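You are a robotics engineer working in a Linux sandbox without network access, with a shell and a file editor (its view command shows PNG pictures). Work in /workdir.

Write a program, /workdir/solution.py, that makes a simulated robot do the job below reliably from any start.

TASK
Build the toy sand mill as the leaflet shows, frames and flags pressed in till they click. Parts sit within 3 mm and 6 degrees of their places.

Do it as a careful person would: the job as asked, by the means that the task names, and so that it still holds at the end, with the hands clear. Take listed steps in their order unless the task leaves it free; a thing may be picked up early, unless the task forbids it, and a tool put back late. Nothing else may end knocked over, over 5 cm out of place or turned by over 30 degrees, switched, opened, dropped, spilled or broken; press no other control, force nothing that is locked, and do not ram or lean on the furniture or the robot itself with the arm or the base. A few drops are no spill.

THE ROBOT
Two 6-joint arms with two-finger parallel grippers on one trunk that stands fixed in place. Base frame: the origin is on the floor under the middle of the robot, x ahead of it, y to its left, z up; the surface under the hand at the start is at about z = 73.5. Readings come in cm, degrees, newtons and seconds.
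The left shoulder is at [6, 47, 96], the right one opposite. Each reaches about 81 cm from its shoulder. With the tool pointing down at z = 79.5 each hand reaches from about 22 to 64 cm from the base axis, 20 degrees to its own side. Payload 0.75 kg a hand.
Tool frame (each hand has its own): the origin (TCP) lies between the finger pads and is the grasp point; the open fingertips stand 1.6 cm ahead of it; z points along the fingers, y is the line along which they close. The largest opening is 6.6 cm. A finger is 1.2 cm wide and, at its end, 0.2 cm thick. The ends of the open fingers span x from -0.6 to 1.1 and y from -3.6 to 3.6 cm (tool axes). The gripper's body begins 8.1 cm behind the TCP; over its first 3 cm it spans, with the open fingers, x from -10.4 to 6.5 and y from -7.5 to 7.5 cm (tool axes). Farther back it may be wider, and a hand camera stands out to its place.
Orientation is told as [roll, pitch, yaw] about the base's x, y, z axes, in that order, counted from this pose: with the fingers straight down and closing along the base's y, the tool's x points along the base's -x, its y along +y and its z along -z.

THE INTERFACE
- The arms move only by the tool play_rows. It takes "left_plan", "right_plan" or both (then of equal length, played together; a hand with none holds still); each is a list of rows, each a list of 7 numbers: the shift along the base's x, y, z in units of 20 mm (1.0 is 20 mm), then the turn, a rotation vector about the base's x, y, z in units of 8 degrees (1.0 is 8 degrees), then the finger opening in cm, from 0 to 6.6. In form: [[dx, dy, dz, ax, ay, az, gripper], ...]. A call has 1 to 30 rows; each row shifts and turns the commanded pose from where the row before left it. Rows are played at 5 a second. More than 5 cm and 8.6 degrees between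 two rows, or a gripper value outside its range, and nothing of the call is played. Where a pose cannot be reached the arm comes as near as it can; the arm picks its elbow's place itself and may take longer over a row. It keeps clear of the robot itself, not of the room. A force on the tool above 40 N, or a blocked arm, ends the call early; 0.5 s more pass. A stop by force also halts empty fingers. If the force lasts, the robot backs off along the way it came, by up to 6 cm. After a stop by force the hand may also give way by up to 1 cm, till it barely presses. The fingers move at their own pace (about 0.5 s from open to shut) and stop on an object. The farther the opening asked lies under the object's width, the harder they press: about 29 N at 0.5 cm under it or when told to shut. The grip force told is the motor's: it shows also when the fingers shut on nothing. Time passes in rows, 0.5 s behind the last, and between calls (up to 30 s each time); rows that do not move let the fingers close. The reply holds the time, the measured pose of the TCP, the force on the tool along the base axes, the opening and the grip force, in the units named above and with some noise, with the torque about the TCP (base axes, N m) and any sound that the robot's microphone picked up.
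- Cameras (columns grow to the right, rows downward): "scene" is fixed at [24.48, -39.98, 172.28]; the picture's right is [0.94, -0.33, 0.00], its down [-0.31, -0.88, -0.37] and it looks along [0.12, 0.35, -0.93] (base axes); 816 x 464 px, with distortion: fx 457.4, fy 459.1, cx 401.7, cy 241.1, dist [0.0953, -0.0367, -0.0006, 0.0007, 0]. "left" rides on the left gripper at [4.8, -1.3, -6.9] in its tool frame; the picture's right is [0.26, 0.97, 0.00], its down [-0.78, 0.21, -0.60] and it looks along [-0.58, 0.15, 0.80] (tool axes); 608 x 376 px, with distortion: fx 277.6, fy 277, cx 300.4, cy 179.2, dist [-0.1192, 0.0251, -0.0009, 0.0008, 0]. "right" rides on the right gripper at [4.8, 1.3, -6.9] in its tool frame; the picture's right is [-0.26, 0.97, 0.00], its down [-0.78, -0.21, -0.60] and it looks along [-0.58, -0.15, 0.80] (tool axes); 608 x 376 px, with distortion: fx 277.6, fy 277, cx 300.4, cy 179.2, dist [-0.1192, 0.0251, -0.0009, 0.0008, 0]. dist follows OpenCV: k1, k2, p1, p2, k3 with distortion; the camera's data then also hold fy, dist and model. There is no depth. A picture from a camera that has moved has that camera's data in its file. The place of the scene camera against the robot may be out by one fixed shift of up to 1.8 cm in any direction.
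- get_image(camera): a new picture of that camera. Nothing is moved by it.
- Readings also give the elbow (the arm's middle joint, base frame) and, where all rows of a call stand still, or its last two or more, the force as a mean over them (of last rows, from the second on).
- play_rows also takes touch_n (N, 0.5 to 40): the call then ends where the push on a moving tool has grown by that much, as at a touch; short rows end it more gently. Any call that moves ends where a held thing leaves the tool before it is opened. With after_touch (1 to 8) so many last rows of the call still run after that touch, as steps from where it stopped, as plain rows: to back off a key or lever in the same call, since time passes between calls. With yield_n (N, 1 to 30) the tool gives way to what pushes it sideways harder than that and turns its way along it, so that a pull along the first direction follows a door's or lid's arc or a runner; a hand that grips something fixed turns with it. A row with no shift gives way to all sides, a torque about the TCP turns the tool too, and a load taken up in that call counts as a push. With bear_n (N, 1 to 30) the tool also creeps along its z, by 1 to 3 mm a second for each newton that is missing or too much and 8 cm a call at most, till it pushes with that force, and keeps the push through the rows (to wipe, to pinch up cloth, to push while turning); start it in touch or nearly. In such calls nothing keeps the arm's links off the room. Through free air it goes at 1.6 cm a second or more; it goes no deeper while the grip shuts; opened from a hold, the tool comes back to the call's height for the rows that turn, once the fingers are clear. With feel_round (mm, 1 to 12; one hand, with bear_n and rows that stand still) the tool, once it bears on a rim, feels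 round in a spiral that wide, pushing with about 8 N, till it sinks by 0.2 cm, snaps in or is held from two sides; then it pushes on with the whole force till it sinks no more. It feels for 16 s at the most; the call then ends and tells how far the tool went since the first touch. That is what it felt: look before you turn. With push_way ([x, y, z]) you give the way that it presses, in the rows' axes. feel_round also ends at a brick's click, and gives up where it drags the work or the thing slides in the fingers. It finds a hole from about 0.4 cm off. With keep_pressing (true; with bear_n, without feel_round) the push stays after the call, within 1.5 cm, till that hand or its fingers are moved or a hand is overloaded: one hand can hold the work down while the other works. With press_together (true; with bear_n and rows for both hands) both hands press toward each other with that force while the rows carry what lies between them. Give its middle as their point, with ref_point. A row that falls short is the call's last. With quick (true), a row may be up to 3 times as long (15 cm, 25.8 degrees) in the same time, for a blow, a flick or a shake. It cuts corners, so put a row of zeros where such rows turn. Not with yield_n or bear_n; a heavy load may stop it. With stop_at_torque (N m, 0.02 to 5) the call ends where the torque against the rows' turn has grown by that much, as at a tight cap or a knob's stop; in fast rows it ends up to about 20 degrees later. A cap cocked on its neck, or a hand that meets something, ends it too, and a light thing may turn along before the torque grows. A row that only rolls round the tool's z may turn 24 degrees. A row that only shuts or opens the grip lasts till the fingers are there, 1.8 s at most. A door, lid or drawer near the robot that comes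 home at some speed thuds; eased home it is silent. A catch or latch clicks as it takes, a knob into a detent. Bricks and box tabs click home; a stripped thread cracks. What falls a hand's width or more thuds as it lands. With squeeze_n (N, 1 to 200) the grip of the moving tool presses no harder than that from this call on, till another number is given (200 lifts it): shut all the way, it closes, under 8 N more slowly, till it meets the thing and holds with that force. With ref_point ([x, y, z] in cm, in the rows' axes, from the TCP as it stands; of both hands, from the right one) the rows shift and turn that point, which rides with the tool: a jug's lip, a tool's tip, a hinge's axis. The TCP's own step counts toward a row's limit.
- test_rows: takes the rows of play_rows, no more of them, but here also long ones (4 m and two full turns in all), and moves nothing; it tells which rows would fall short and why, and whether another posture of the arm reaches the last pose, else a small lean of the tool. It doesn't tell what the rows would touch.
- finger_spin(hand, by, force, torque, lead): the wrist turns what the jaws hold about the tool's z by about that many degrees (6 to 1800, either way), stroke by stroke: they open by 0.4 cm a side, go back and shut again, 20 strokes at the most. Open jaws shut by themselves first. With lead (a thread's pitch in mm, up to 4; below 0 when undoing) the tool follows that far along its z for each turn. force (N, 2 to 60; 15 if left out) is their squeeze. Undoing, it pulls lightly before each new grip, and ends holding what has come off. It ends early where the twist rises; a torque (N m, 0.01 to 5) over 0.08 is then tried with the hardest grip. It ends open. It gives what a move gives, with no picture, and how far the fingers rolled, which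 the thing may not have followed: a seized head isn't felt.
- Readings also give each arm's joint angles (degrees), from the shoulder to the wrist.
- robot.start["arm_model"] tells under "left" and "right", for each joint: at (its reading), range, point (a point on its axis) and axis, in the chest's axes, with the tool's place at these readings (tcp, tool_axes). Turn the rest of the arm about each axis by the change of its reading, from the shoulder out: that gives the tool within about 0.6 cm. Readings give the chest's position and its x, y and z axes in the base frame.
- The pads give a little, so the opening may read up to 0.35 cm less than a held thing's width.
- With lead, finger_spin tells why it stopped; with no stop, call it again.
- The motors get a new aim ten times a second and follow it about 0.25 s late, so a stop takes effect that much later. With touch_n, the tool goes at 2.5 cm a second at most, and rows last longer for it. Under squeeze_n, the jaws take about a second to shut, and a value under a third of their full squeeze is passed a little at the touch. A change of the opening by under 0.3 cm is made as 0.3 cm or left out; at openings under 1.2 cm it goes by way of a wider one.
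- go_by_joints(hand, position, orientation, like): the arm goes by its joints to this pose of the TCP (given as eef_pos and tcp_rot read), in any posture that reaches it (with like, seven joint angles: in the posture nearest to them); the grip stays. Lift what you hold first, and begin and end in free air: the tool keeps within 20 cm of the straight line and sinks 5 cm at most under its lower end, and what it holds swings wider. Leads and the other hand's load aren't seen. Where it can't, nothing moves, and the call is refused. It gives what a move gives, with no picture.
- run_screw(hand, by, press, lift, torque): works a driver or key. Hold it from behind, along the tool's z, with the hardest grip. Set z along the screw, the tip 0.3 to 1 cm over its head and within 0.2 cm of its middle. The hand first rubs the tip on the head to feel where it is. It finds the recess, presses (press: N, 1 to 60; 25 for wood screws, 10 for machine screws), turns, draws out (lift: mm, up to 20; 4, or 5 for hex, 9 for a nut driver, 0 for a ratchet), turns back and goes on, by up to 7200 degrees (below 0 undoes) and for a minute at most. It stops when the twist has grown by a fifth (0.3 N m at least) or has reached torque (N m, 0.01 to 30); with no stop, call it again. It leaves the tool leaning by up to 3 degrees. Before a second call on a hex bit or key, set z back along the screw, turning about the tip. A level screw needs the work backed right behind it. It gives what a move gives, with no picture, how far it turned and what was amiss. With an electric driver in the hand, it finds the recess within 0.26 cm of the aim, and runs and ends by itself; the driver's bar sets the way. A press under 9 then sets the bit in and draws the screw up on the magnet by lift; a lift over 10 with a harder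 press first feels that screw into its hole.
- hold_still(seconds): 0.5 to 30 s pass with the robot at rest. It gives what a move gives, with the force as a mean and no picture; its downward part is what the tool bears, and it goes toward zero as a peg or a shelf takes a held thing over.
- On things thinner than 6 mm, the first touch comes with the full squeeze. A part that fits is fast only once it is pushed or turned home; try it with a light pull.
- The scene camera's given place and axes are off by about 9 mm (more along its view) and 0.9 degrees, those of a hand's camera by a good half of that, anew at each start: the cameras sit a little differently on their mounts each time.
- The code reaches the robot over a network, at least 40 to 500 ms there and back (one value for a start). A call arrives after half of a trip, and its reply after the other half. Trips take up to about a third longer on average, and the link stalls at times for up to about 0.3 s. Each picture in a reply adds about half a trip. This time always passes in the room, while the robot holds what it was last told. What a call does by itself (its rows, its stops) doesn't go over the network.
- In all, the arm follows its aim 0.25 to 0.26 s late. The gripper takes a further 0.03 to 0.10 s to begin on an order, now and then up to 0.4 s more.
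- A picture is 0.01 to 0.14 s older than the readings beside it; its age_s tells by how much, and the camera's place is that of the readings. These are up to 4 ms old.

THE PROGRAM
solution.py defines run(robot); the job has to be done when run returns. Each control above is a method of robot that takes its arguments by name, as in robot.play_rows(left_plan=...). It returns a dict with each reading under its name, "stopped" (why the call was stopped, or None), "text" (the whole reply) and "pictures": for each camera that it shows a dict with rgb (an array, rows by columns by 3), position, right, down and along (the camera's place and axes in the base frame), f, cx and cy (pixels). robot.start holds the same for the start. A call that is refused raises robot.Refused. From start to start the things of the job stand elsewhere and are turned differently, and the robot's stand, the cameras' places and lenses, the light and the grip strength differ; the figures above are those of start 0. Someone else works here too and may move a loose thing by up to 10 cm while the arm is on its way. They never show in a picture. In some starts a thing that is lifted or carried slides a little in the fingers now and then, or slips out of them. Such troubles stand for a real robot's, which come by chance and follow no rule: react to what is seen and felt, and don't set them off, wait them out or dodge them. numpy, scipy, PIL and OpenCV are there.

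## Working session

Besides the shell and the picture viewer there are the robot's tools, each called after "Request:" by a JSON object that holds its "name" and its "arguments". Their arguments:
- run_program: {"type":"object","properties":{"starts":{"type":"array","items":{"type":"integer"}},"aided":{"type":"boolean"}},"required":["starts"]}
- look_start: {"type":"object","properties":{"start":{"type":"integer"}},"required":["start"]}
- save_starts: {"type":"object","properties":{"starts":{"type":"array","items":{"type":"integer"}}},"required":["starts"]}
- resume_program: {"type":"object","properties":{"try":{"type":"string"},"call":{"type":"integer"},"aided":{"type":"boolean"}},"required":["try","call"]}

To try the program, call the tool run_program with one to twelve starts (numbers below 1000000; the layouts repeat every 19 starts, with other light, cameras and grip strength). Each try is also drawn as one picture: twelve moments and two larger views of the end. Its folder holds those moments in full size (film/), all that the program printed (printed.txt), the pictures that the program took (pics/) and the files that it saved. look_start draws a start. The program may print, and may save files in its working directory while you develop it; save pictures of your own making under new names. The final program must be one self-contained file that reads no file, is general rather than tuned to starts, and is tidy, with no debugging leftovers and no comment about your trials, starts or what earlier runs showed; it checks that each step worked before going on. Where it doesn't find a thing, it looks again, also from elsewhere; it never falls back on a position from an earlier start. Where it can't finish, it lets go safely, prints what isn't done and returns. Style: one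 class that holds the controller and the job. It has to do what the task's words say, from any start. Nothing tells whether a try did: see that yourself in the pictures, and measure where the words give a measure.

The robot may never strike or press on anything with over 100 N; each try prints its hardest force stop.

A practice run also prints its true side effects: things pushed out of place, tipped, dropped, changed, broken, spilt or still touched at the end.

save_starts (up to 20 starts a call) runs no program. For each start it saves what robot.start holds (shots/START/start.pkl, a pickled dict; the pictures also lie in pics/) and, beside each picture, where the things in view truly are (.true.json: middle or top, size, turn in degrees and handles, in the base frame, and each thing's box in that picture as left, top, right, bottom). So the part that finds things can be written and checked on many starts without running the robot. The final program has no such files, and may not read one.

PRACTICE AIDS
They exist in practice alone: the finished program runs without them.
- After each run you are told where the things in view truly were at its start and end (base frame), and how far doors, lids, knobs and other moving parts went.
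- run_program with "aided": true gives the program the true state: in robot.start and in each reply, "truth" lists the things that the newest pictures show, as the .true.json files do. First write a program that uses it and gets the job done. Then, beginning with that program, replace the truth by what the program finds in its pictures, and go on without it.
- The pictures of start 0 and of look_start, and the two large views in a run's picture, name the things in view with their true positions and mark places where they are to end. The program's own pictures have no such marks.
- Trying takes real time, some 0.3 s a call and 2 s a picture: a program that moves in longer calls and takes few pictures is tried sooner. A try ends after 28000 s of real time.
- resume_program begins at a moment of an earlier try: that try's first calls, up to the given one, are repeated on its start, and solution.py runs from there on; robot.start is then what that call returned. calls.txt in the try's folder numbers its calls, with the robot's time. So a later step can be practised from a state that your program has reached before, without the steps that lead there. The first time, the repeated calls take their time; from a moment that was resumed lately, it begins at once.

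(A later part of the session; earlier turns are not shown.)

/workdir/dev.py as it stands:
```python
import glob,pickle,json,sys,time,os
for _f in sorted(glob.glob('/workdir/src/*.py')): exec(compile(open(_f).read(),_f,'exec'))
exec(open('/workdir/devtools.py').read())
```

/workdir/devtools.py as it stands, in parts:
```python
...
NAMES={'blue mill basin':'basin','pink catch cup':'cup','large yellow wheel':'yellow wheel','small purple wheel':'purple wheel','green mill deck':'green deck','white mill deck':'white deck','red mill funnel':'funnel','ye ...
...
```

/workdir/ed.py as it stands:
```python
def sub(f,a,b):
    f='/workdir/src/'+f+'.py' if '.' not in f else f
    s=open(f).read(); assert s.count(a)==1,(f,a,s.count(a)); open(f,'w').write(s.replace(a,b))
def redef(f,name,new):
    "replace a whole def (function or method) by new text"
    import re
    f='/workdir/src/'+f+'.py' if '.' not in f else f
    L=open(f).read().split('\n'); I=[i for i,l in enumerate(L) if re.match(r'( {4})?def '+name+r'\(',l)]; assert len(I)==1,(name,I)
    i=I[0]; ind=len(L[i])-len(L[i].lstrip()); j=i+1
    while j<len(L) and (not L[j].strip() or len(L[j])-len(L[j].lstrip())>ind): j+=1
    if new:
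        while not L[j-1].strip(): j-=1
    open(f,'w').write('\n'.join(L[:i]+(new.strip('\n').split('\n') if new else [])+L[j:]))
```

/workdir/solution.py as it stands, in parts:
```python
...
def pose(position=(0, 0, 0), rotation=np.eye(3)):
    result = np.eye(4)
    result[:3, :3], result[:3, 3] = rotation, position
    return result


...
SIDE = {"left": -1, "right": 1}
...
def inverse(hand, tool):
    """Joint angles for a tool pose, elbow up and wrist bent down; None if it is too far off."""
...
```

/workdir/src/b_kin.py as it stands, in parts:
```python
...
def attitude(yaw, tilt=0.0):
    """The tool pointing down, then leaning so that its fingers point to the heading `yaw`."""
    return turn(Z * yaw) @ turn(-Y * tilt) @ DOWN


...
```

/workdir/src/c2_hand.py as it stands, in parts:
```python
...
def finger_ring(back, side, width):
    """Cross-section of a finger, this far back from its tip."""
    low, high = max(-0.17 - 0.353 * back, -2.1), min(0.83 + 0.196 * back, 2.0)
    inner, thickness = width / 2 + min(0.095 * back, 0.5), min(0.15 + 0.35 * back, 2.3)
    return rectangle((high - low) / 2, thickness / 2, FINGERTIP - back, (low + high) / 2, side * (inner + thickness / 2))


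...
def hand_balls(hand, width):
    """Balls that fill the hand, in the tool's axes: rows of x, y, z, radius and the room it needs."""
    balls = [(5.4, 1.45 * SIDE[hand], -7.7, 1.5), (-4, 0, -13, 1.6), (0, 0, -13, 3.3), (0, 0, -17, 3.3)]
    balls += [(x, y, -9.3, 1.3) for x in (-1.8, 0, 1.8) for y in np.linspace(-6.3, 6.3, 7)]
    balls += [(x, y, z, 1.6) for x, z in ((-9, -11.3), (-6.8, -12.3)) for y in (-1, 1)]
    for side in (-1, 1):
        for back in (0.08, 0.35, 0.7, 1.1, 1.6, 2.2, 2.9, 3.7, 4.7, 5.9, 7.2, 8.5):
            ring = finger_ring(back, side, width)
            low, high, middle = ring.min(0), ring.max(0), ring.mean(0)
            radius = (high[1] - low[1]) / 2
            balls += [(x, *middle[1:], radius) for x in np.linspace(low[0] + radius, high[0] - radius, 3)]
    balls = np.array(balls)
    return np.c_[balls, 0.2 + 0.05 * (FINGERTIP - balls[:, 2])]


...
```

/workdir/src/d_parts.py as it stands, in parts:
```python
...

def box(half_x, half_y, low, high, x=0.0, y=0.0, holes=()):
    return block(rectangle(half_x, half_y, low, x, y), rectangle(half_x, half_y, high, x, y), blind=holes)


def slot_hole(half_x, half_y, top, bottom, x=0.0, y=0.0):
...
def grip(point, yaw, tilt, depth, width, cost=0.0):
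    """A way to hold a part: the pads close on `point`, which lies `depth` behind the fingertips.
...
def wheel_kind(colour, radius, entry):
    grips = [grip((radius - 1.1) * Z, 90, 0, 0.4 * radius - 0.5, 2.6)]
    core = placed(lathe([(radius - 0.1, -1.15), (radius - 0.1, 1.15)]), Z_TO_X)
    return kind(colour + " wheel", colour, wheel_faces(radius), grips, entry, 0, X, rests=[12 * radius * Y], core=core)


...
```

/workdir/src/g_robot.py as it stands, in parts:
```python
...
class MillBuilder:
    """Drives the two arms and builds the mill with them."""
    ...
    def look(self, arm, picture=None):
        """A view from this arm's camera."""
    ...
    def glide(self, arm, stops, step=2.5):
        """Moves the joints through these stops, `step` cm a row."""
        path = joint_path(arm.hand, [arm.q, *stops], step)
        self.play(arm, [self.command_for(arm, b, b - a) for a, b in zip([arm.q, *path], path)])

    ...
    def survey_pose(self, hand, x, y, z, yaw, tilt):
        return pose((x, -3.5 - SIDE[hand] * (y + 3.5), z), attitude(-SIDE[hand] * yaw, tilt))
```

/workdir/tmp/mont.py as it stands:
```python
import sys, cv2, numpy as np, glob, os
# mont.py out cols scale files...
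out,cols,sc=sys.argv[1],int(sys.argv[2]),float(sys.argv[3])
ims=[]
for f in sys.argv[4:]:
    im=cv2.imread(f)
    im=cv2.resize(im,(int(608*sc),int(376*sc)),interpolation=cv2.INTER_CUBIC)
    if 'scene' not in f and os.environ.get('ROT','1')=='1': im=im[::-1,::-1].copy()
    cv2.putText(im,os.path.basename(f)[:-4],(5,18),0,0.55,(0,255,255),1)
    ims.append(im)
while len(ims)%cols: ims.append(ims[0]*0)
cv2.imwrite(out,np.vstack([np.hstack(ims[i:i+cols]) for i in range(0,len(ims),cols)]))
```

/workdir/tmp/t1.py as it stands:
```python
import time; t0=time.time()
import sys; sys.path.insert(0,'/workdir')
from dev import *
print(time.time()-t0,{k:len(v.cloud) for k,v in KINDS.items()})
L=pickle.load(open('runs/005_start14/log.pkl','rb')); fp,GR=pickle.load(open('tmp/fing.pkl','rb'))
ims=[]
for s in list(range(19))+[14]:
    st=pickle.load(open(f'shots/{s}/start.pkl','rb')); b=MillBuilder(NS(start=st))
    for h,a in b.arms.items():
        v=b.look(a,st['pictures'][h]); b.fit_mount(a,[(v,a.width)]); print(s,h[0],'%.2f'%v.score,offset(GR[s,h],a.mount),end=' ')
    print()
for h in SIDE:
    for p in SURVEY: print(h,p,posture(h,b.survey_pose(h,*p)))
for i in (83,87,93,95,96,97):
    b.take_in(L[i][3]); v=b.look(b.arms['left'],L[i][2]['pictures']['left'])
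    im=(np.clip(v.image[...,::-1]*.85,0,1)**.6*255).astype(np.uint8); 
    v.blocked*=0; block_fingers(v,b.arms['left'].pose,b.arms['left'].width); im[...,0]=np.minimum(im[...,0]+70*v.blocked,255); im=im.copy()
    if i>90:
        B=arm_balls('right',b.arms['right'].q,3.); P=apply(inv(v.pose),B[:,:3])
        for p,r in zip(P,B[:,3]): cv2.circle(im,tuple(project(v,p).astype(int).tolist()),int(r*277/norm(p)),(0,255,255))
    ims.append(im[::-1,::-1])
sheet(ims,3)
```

View /workdir/tmp/m.png

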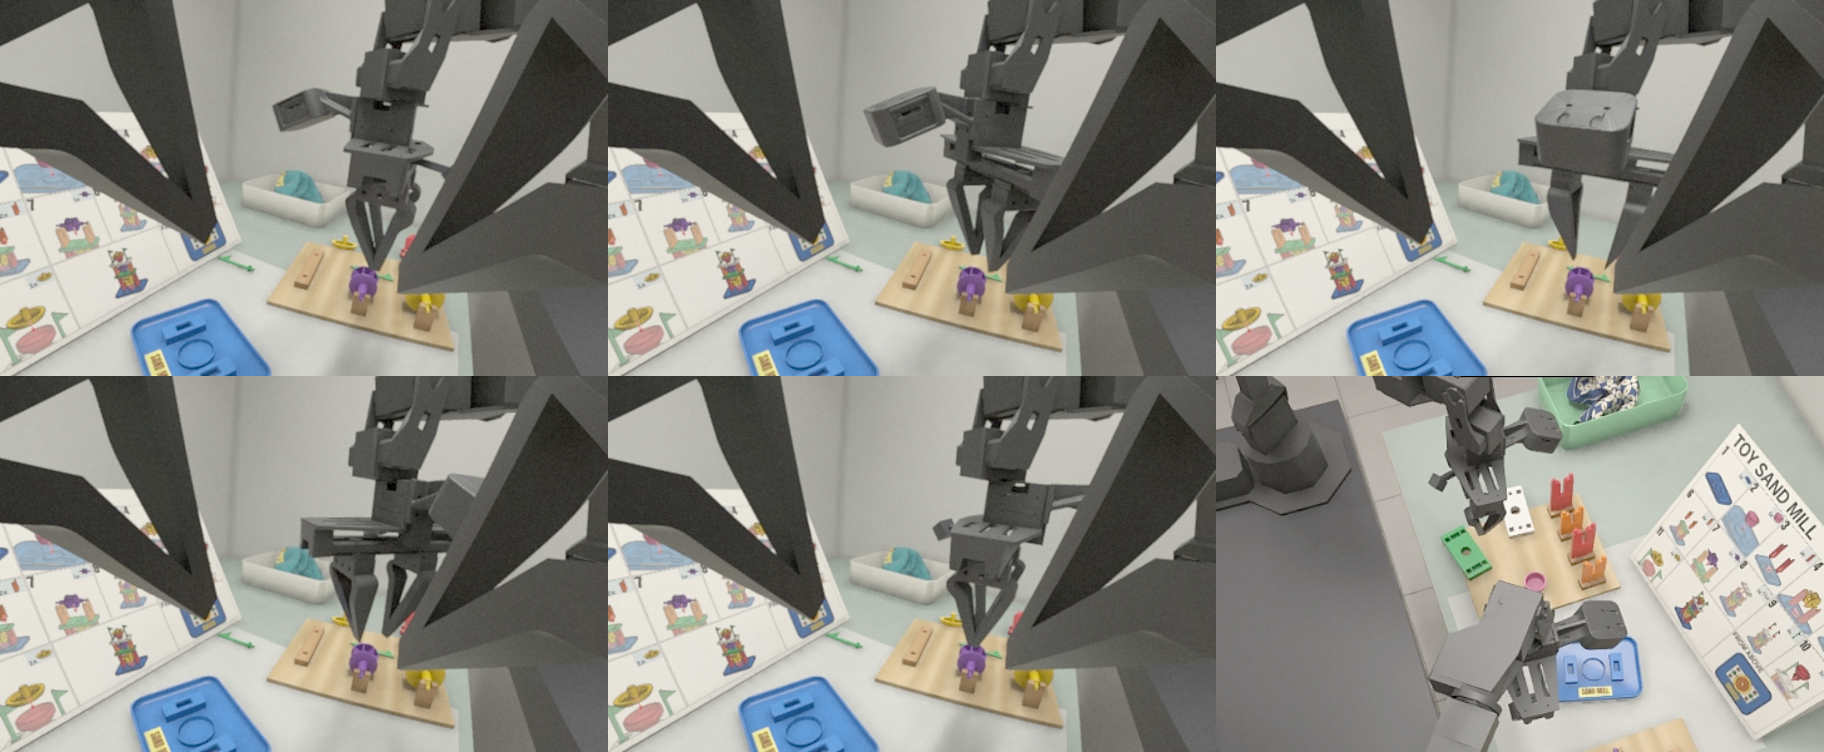

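```bash
cd /workdir && python - <<'E'
from ed import *
sub('d_parts','\n\n\ndef box(','\nFLAG_STANDS = (10, -SPAN, 2.1), (10, SPAN, 2.1)     # Holes in a bar on the wheel board.\n\n\ndef box(')
sub('d_parts','grip((radius - 1.1) * Z, 90, 0, 0.4 * radius - 0.5, 2.6)','grip((radius / 2 + 0.5) * Z, 90, 0, radius / 2 - 0.55, 2.6)')
E
python tmp/t1.py
```

```text
1.3966214656829834 {'frame board': 16882, 'wheel board': 18172, 'basin': 6808, 'cup': 813, 'red frame': 1189, 'orange frame': 929, 'green deck': 2322, 'white deck': 2226, 'yellow wheel': 1408, 'purple wheel': 1024, 'funnel': 1928, 'sieve': 1126, 'flag': 352}
0 l 0.65 [-0.01  0.   -0.18  0.    0.07  0.01] 0 r 0.67 [-0.01 -0.   -0.19 -0.    0.11 -0.01] 
1 l 0.65 [-0.    0.   -0.18 -0.    0.07  0.01] 1 r 0.64 [-0.   -0.01 -0.18 -0.05  0.04 -0.03] 
2 l 0.62 [-0.01 -0.01 -0.17 -0.04  0.06 -0.02] 2 r 0.64 [ 0.   -0.01 -0.19 -0.04  0.03 -0.03] 
3 l 0.65 [ 0.    0.01 -0.18  0.03  0.01  0.02] 3 r 0.64 [-0.    0.   -0.18  0.02  0.05  0.01] 
4 l 0.64 [-0.    0.01 -0.19  0.04  0.05  0.03] 4 r 0.64 [-0.    0.   -0.18  0.02  0.05  0.02] 
5 l 0.63 [-0.01  0.   -0.18  0.01  0.07  0.01] 5 r 0.63 [-0.01 -0.   -0.19  0.    0.08 -0.02] 
6 l 0.64 [-0.01 -0.01 -0.18 -0.04  0.1  -0.02] 6 r 0.64 [-0.   -0.01 -0.18 -0.03  0.06 -0.02] 
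7 l 0.65 [-0.01 -0.   -0.19 -0.01  0.09  0.  ] 7 r 0.63 [-0.01 -0.01 -0.19 -0.05  0.07 -0.02] 
8 l 0.63 [-0.    0.   -0.18  0.01  0.06  0.01] 8 r 0.65 [-0.01 -0.01 -0.18 -0.03  0.08 -0.02] 
9 l 0.64 [-0.01  0.02 -0.19  0.08  0.08  0.05] 9 r 0.64 [-0.01  0.01 -0.18  0.03  0.08  0.01] 
10 l 0.65 [-0.   -0.   -0.18 -0.01  0.05  0.  ] 10 r 0.65 [-0.01 -0.   -0.18 -0.02  0.06 -0.02] 
11 l 0.64 [-0.01  0.01 -0.18  0.04  0.07  0.03] 11 r 0.65 [-0.01 -0.   -0.18 -0.02  0.09 -0.01] 
12 l 0.65 [-0.01 -0.01 -0.18 -0.05  0.09 -0.02] 12 r 0.66 [-0.   -0.   -0.18 -0.02  0.05 -0.02] 
13 l 0.67 [-0.    0.   -0.18  0.01  0.04  0.  ] 13 r 0.64 [-0.    0.   -0.18  0.01  0.05  0.01] 
14 l 0.62 [ 0.01  0.01 -0.18  0.05 -0.01  0.04] 14 r 0.64 [ 0.   -0.01 -0.17 -0.01 -0.03 -0.06] 
15 l 0.63 [-0.01  0.01 -0.18  0.06  0.07  0.03] 15 r 0.65 [-0.01  0.   -0.18  0.01  0.08 -0.  ] 
16 l 0.66 [-0.    0.   -0.18 -0.01  0.04  0.02] 16 r 0.64 [-0.01 -0.01 -0.18 -0.05  0.12 -0.03] 
17 l 0.63 [-0.01  0.01 -0.18  0.03  0.07  0.02] 17 r 0.64 [-0.01 -0.01 -0.18 -0.03  0.09 -0.02] 
18 l 0.64 [-0.02 -0.01 -0.17 -0.06  0.12 -0.03] 18 r 0.63 [-0.   -0.01 -0.18 -0.04  0.05 -0.03] 
14 l 0.62 [ 0.01  0.01 -0.18  0.05 -0.01  0.04] 14 r 0.64 [ 0.   -0.01 -0.17 -0.01 -0.03 -0.06] 
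left (30, 22, 104, 0, 0) [46.17 -2.31 96.6  -0.   85.72 46.17]
left (42, 13, 101, -65, 10) [ 41.78  21.05  71.21   4.01  78.56 -23.7 ]
left (48, 36, 103, -100, -5) [ 16.96  15.17  75.78  -4.96  89.66 -82.99]
left (31, 40, 103, -15, 5) [ 15.69 -21.8  117.86  -0.06  78.94   0.7 ]
left (44, 36, 102, 0, -5) [15.47 10.54 84.26  1.33 90.03 15.42]
left (42, 18, 100, 70, 0) [ 38.85  20.95  72.7   -0.    86.35 108.85]
right (30, 22, 104, 0, 0) [ 36.87 -11.01 106.01   0.    85.01  36.87]
right (42, 13, 101, -65, 10) [ 34.64  12.21  84.28   5.22  74.92 -31.34]
right (48, 36, 103, -100, -5) [  7.8   12.1   80.17  -5.    87.55 -91.99]
right (31, 40, 103, -15, 5) [ -1.11 -23.55 119.26   1.41  79.49 -16.31]
right (44, 36, 102, 0, -5) [ 5.75  8.03 87.66  0.5  89.29  5.72]
right (42, 18, 100, 70, 0) [ 31.43  12.8   84.79   0.    82.41 101.43]
```

View /workdir/tmp/m.png

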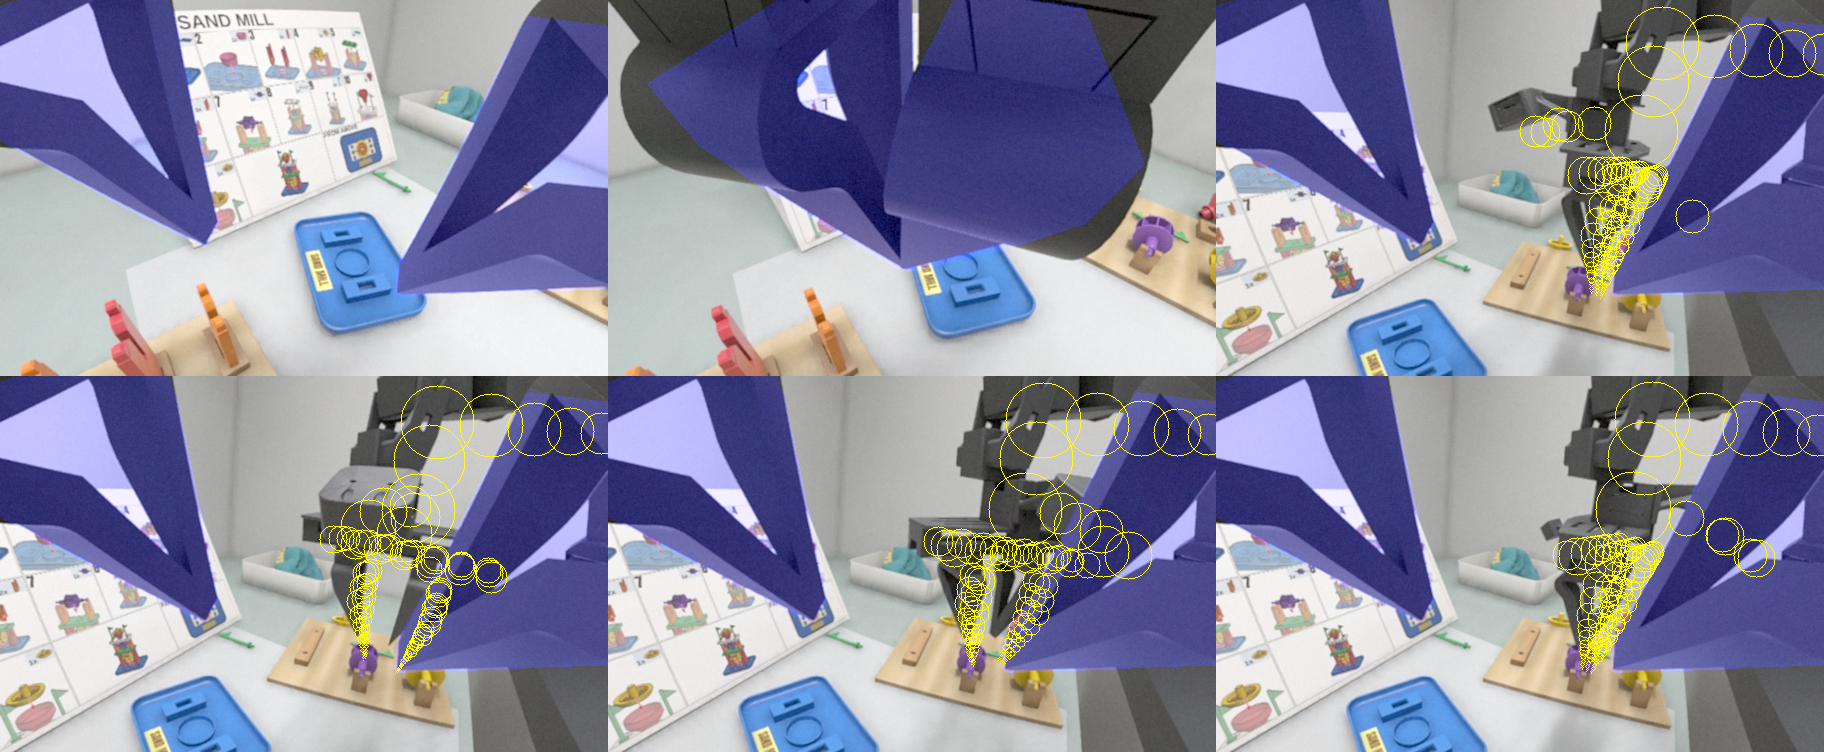

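```bash
cd /workdir && python - <<'E'
from ed import *
sub('c2_hand','0.35 * back, 2.3)','0.35 * back, 2.8)')
sub('c2_hand','((-9, -11.3), (-6.8, -12.3))','((-9.2, -11.8), (-7, -13))')
E
cat > build.sh <<'E'
#!/bin/bash
# build.sh [tail]: concatenates the sources; with a tail, a development version
cd /workdir; cat $(ls src/*.py | LC_ALL=C sort) > solution.py
if [ -n "$1" ]; then cat devtools.py devwrap.py $1 >> solution.py; fi
python -c "import ast;ast.parse(open('solution.py').read())" && wc -l solution.py
E
chmod +x build.sh; mv src/c2_hand.py src/cc_hand.py
cat > devwrap.py <<'E'

class Rec:
    "records every call; pictures stay in pics/"
    def __init__(s,robot):
        s.r=robot; s.start=robot.start; s.Refused=robot.Refused; s.n=0; s.pics=0; s.f=open('rec.pkl','wb'); s.truth={}
        pickle.dump(('start',{},robot.start),s.f)
    def __getattr__(s,name):
        def call(**kw):
            o=getattr(s.r,name)(**kw); s.n+=1
            if name=='get_image': s.pics+=1; s.seen=o.get('truth',[])
            pickle.dump((name,kw,dict(o,pictures={c:{k:v for k,v in p.items() if k!='rgb'} for c,p in (o.get('pictures') or {}).items()})),s.f); s.f.flush()
            return o
        return call
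E
cat > t_survey.py <<'E'

def run(robot):
    b=MillBuilder(Rec(robot))
    park=lambda h:pose((32,-38*SIDE[h],103),attitude(15*SIDE[h]))
    b.glide(b.arms['right'],[inverse('right',park('right'))],3.5)
    for h,a in b.arms.items():
        for p in SURVEY:
            b.glide(a,[inverse(h,b.survey_pose(h,*p))],3.5); b.look(a)
        if h=='left': b.glide(a,[inverse(h,park(h))],3.5)
E
./build.sh t_survey.py
```

```text
917 solution.py
```

Request:
{"name": "run_program", "arguments": {"starts": [4,5,9,10,14,15], "aided": true}}

```text
start 4: the program ran to its end; ended at 32 s after 26 calls; force stops 0; side effects: none; picture: runs/009_start4/film.png
truly, at the start (base frame, cm): blue mill basin middle [52.5, -5.8, 74.3], turned 63.0 degrees; pink catch cup middle [45.1, 10.6, 75.3], turned 170.0 degrees; large yellow wheel middle [35.9, -28.8, 78.1], turned -91.0 degrees; green mill deck middle [35.7, 25.3, 75.0], turned 94.0 degrees; small purple wheel middle [45.4, -29.0, 77.4], turned -91.0 degrees; white mill deck middle [46.9, 34.2, 74.6], turned -26.0 degrees; red mill funnel middle [36.6, -40.6, 77.2], turned -91.0 degrees; yellow mill sieve middle [48.0, -42.2, 75.7], turned 148.0 degrees; tall red frame middle [53.0, 27.2, 79.6], turned -90.0 degrees; tall red frame middle [53.0, 15.6, 79.6], turned -90.0 degrees; short orange frame middle [53.0, 21.4, 78.5], turned -90.0 degrees; short orange frame middle [53.0, 9.8, 78.5], turned -90.0 degrees; green flag middle [62.8, -35.3, 73.9], turned 174.0 degrees; green flag middle [55.1, -39.1, 78.9], turned -91.0 degrees; frame board middle [44.0, 18.5, 74.5], turned -90.0 degrees; wheel board middle [45.2, -33.8, 76.0], turned -91.0 degrees
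truly, at the end (base frame, cm): blue mill basin middle [52.5, -5.8, 74.3], turned 63.0 degrees; pink catch cup middle [45.1, 10.6, 75.3], turned 170.0 degrees; large yellow wheel middle [35.9, -28.8, 78.1], turned -91.0 degrees; green mill deck middle [35.7, 25.3, 75.0], turned 94.0 degrees; small purple wheel middle [45.4, -29.0, 77.4], turned -91.0 degrees; white mill deck middle [46.9, 34.2, 74.6], turned -26.0 degrees; red mill funnel middle [36.6, -40.6, 77.2], turned -91.0 degrees; yellow mill sieve middle [48.0, -42.2, 75.7], turned 148.0 degrees; tall red frame middle [53.0, 27.2, 79.6], turned -90.0 degrees; tall red frame middle [53.0, 15.6, 79.6], turned -90.0 degrees; short orange frame middle [53.0, 21.4, 78.5], turned -90.0 degrees; short orange frame middle [53.0, 9.8, 78.5], turned -90.0 degrees; green flag middle [62.8, -35.3, 73.9], turned 174.0 degrees; green flag middle [55.1, -39.1, 78.9], turned -91.0 degrees; wheel board middle [45.2, -33.8, 76.0], turned -91.0 degrees; frame board middle [44.0, 18.5, 74.5], turned -90.0 degrees

start 5: the program ran to its end; ended at 33 s after 26 calls; force stops 0; side effects: none; picture: runs/009_start5/film.png
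truly, at the start (base frame, cm): blue mill basin middle [39.8, -10.7, 74.3], turned -77.0 degrees; pink catch cup middle [36.4, 4.9, 75.3], turned -131.0 degrees; large yellow wheel middle [29.2, -35.7, 78.1], turned -90.0 degrees; green mill deck middle [26.3, 19.1, 75.0], turned -94.0 degrees; small purple wheel middle [38.7, -35.6, 77.4], turned -90.0 degrees; white mill deck middle [35.3, 18.5, 75.0], turned -94.0 degrees; red mill funnel middle [30.3, -47.5, 77.2], turned -90.0 degrees; yellow mill sieve middle [40.2, -53.2, 75.4], turned -133.0 degrees; tall red frame middle [45.6, 21.9, 79.6], turned -94.0 degrees; tall red frame middle [44.7, 10.3, 79.6], turned -94.0 degrees; short orange frame middle [45.1, 16.1, 78.5], turned -94.0 degrees; short orange frame middle [44.3, 4.6, 78.5], turned -94.0 degrees; green flag middle [52.6, -46.0, 74.6], turned 7.0 degrees; green flag middle [49.9, -51.1, 74.6], turned 3.0 degrees; wheel board middle [38.7, -40.4, 76.0], turned -90.0 degrees; frame board middle [35.9, 13.9, 74.5], turned -94.0 degrees
truly, at the end (base frame, cm): blue mill basin middle [39.8, -10.7, 74.3], turned -77.0 degrees; pink catch cup middle [36.4, 4.9, 75.3], turned -131.0 degrees; large yellow wheel middle [29.2, -35.7, 78.1], turned -90.0 degrees; green mill deck middle [26.3, 19.1, 75.0], turned -94.0 degrees; small purple wheel middle [38.7, -35.6, 77.4], turned -90.0 degrees; white mill deck middle [35.3, 18.5, 75.0], turned -94.0 degrees; red mill funnel middle [30.3, -47.5, 77.2], turned -90.0 degrees; yellow mill sieve middle [40.2, -53.2, 75.4], turned -133.0 degrees; tall red frame middle [45.6, 21.9, 79.6], turned -94.0 degrees; tall red frame middle [44.7, 10.3, 79.6], turned -94.0 degrees; short orange frame middle [45.1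, 16.1, 78.5], turned -94.0 degrees; short orange frame middle [44.3, 4.6, 78.5], turned -94.0 degrees; green flag middle [52.6, -46.0, 74.6], turned 7.0 degrees; green flag middle [49.9, -51.1, 74.6], turned 3.0 degrees; wheel board middle [38.7, -40.4, 76.0], turned -90.0 degrees; sand mill leaflet middle [72.0, -20.0, 86.8], turned -81.0 degrees

start 9: the program ran to its end; ended at 34 s after 26 calls; force stops 0; side effects: none; picture: runs/009_start9/film.png
truly, at the start (base frame, cm): blue mill basin middle [54.7, -6.8, 74.3], turned 151.0 degrees; pink catch cup middle [31.8, 8.0, 75.3], turned 138.0 degrees; large yellow wheel middle [34.6, -27.7, 78.1], turned -90.0 degrees; green mill deck middle [33.1, 25.5, 75.0], turned 83.0 degrees; small purple wheel middle [44.1, -27.7, 77.4], turned -90.0 degrees; white mill deck middle [47.9, 35.1, 74.6], turned -81.0 degrees; red mill funnel middle [59.4, -37.2, 75.9], turned -149.0 degrees; yellow mill sieve middle [45.0, -45.0, 75.5], turned -74.0 degrees; tall red frame middle [53.0, 27.2, 79.6], turned -90.0 degrees; tall red frame middle [53.0, 15.6, 79.6], turned -90.0 degrees; short orange frame middle [53.0, 21.4, 78.5], turned -90.0 degrees; short orange frame middle [53.0, 9.8, 78.5], turned -90.0 degrees; green flag middle [57.8, -32.3, 74.5], turned 167.0 degrees; green flag middle [37.6, -48.4, 74.2], turned -112.0 degrees; frame board middle [44.0, 18.5, 74.5], turned -90.0 degrees; wheel board middle [44.0, -32.5, 76.0], turned -90.0 degrees
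truly, at the end (base frame, cm): blue mill basin middle [54.7, -6.8, 74.3], turned 151.0 degrees; pink catch cup middle [31.8, 8.0, 75.3], turned 138.0 degrees; large yellow wheel middle [34.6, -27.7, 78.1], turned -90.0 degrees; green mill deck middle [33.1, 25.5, 75.0], turned 83.0 degrees; small purple wheel middle [44.1, -27.7, 77.4], turned -90.0 degrees; white mill deck middle [47.9, 35.1, 74.6], turned -81.0 degrees; red mill funnel middle [59.4, -37.2, 75.9], turned -149.0 degrees; yellow mill sieve middle [45.0, -45.0, 75.5], turned -74.0 degrees; tall red frame middle [53.0, 27.2, 79.6], turned -90.0 degrees; tall red frame middle [53.0, 15.6, 79.6], turned -90.0 degrees; short orange frame middle [53.0, 21.4, 78.5], turned -90.0 degrees; short orange frame middle [53.0, 9.8, 78.5], turned -90.0 degrees; green flag middle [57.8, -32.3, 74.5], turned 167.0 degrees; green flag middle [37.6, -48.4, 74.2], turned -112.0 degrees; wheel board middle [44.0, -32.5, 76.0], turned -90.0 degrees; frame board middle [44.0, 18.5, 74.5], turned -90.0 degrees

start 10: the program ran to its end; ended at 33 s after 26 calls; force stops 0; side effects: none; picture: runs/009_start10/film.png
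truly, at the start (base frame, cm): blue mill basin middle [41.3, 5.4, 74.3], turned 19.0 degrees; pink catch cup middle [39.4, 28.1, 75.3], turned -16.0 degrees; large yellow wheel middle [30.0, -17.7, 78.1], turned -90.0 degrees; green mill deck middle [31.2, 43.1, 74.6], turned 19.0 degrees; small purple wheel middle [39.5, -17.7, 77.4], turned -90.0 degrees; white mill deck middle [47.6, 45.6, 74.1], turned 171.0 degrees; red mill funnel middle [37.6, -32.5, 76.9], turned -94.0 degrees; yellow mill sieve middle [47.8, -39.0, 74.8], turned -99.0 degrees; tall red frame middle [47.2, 36.9, 79.6], turned -91.0 degrees; tall red frame middle [47.0, 25.4, 79.6], turned -91.0 degrees; short orange frame middle [47.1, 31.1, 78.5], turned -91.0 degrees; short orange frame middle [46.8, 19.6, 78.5], turned -91.0 degrees; green flag middle [54.4, -28.8, 74.4], turned 117.0 degrees; green flag middle [34.7, -26.9, 74.8], turned 37.0 degrees; wheel board middle [39.5, -22.5, 76.0], turned -90.0 degrees; frame board middle [38.0, 28.5, 74.5], turned -91.0 degrees
truly, at the end (base frame, cm): blue mill basin middle [41.3, 5.4, 74.3], turned 19.0 degrees; pink catch cup middle [39.4, 28.1, 75.3], turned -16.0 degrees; large yellow wheel middle [30.0, -17.7, 78.1], turned -90.0 degrees; green mill deck middle [31.2, 43.1, 74.6], turned 19.0 degrees; small purple wheel middle [39.5, -17.7, 77.4], turned -90.0 degrees; white mill deck middle [47.6, 45.6, 74.1], turned 171.0 degrees; red mill funnel middle [37.6, -32.5, 76.9], turned -94.0 degrees; yellow mill sieve middle [47.8, -39.0, 74.8], turned -99.0 degrees; tall red frame middle [47.2, 36.9, 79.6], turned -91.0 degrees; tall red frame middle [47.0, 25.4, 79.6], turned -91.0 degrees; short orange frame middle [47.1, 31.1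, 78.5], turned -91.0 degrees; short orange frame middle [46.8, 19.6, 78.5], turned -91.0 degrees; green flag middle [54.4, -28.8, 74.4], turned 117.0 degrees; green flag middle [34.7, -26.9, 74.8], turned 37.0 degrees; wheel board middle [39.5, -22.5, 76.0], turned -90.0 degrees; frame board middle [38.0, 28.5, 74.5], turned -91.0 degrees

start 14: the program ran to its end; ended at 35 s after 26 calls; force stops 0; side effects: none; picture: runs/009_start14/film.png
truly, at the start (base frame, cm): blue mill basin middle [54.8, -2.2, 74.3], turned 158.0 degrees; pink catch cup middle [44.2, 12.3, 75.3], turned -45.0 degrees; large yellow wheel middle [31.9, -26.4, 78.1], turned -79.0 degrees; green mill deck middle [37.4, 28.0, 75.0], turned -94.0 degrees; small purple wheel middle [41.2, -24.5, 77.4], turned -79.0 degrees; white mill deck middle [49.8, 40.6, 74.1], turned 167.0 degrees; red mill funnel middle [36.1, -46.2, 75.4], turned 21.0 degrees; yellow mill sieve middle [50.3, -41.3, 75.3], turned -180.0 degrees; tall red frame middle [53.0, 32.2, 79.6], turned -90.0 degrees; tall red frame middle [53.0, 20.6, 79.6], turned -90.0 degrees; short orange frame middle [53.0, 26.4, 78.5], turned -90.0 degrees; short orange frame middle [53.0, 14.8, 78.5], turned -90.0 degrees; green flag middle [64.7, -22.0, 73.9], turned -88.0 degrees; green flag middle [41.5, -33.3, 74.8], turned -86.0 degrees; frame board middle [44.0, 23.5, 74.5], turned -90.0 degrees; wheel board middle [42.1, -29.2, 76.0], turned -79.0 degrees
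truly, at the end (base frame, cm): blue mill basin middle [54.8, -2.2, 74.3], turned 158.0 degrees; pink catch cup middle [44.2, 12.3, 75.3], turned -45.0 degrees; large yellow wheel middle [31.9, -26.4, 78.1], turned -79.0 degrees; green mill deck middle [37.4, 28.0, 75.0], turned -94.0 degrees; small purple wheel middle [41.2, -24.5, 77.4], turned -79.0 degrees; white mill deck middle [49.8, 40.6, 74.1], turned 167.0 degrees; red mill funnel middle [36.1, -46.2, 75.4], turned 21.0 degrees; yellow mill sieve middle [50.3, -41.3, 75.3], turned -180.0 degrees; tall red frame middle [53.0, 32.2, 79.6], turned -90.0 degrees; tall red frame middle [53.0, 20.6, 79.6], turned -90.0 degrees; short orange frame middle [53.0, 26.4, 78.5], turned -90.0 degrees; short orange frame middle [53.0, 14.8, 78.5], turned -90.0 degrees; green flag middle [64.7, -22.0, 73.9], turned -88.0 degrees; green flag middle [41.5, -33.3, 74.8], turned -86.0 degrees; wheel board middle [42.1, -29.2, 76.0], turned -79.0 degrees; frame board middle [44.0, 23.5, 74.5], turned -90.0 degrees

start 15: the program ran to its end; ended at 37 s after 26 calls; force stops 0; side effects: none; picture: runs/009_start15/film.png
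truly, at the start (base frame, cm): blue mill basin middle [44.9, -0.9, 74.3], turned 116.0 degrees; pink catch cup middle [38.5, 14.5, 75.3], turned -88.0 degrees; large yellow wheel middle [34.6, -22.7, 78.1], turned -90.0 degrees; green mill deck middle [39.3, 34.7, 75.0], turned -65.0 degrees; small purple wheel middle [44.1, -22.7, 77.4], turned -90.0 degrees; white mill deck middle [54.3, 39.9, 74.1], turned -5.0 degrees; red mill funnel middle [35.5, -34.5, 77.2], turned -90.0 degrees; yellow mill sieve middle [36.5, -44.0, 74.8], turned -40.0 degrees; tall red frame middle [53.0, 32.2, 79.6], turned -90.0 degrees; tall red frame middle [53.0, 20.6, 79.6], turned -90.0 degrees; short orange frame middle [53.0, 26.4, 78.5], turned -90.0 degrees; short orange frame middle [53.0, 14.8, 78.5], turned -90.0 degrees; green flag middle [62.9, -25.0, 73.9], turned 33.0 degrees; green flag middle [45.3, -35.2, 74.8], turned -112.0 degrees; frame board middle [44.0, 23.5, 74.5], turned -90.0 degrees; wheel board middle [44.0, -27.5, 76.0], turned -90.0 degrees
truly, at the end (base frame, cm): blue mill basin middle [44.9, -0.9, 74.3], turned 116.0 degrees; pink catch cup middle [38.5, 14.5, 75.3], turned -88.0 degrees; large yellow wheel middle [34.6, -22.7, 78.1], turned -90.0 degrees; green mill deck middle [39.3, 34.7, 75.0], turned -65.0 degrees; small purple wheel middle [44.1, -22.7, 77.4], turned -90.0 degrees; white mill deck middle [54.3, 39.9, 74.1], turned -5.0 degrees; red mill funnel middle [35.5, -34.5, 77.2], turned -90.0 degrees; yellow mill sieve middle [36.5, -44.0, 74.8], turned -40.0 degrees; tall red frame middle [53.0, 32.2, 79.6], turned -90.0 degrees; tall red frame middle [53.0, 20.6, 79.6], turned -90.0 degrees; short orange frame middle [53.0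, 26.4, 78.5], turned -90.0 degrees; short orange frame middle [53.0, 14.8, 78.5], turned -90.0 degrees; green flag middle [62.9, -25.0, 73.9], turned 33.0 degrees; green flag middle [45.3, -35.2, 74.8], turned -112.0 degrees; wheel board middle [44.0, -27.5, 76.0], turned -90.0 degrees; frame board middle [44.0, 23.5, 74.5], turned -90.0 degrees
```

```bash
cd /workdir; ls runs/009_start10/pics | head -8 | tr '\n' ' '; cat >> devtools.py <<'E'
def load(run):
    "recorded calls of a run, with the pictures' file names put in"
    d=run if '/' in run else glob.glob(f'/workdir/runs/{run}')[0]; R=[]; f=open(d+'/rec.pkl','rb')
    try:
        while True: R.append(pickle.load(f))
    except Exception: pass
    F=sorted(glob.glob(d+'/pics/*.png'),key=lambda n:int(os.path.basename(n).split('_')[0])); G=[r for r in R if r[0]=='get_image']
    for r,n in zip(G,F[len(F)-len(G):]):
        assert r[1]['camera'] in n; r[2]['pictures'][r[1]['camera']]['file']=n
    return R
def pic(r):
    p=r[2]['pictures'][r[1]['camera']]; return dict(p,rgb=cv2.imread(p['file'])[...,::-1].copy())
E
python - <<'E'
from dev import *
for s in (4,5,9,10,14,15):
    R=load(f'009_start{s}'); T={t['name']:t for r in R for t in r[2].get('truth',[]) if t['name'] not in NAMES}
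    print(s,[(t['name'],t['centre'],t['size'],t['yaw'],t['tilt']) for t in T.values()])
E
python tmp/mont.py tmp/m.png 4 0.7 $(ls runs/009_start10/pics/*.png | tail -12)
```

```text
000_left.json 000_left.png 000_right.json 000_right.png 000_scene.json 000_scene.png 003_left.json 003_left.png 4 []Traceback (most recent call last):
  File "<stdin>", line 4, in <module>
KeyError: 'size'
```

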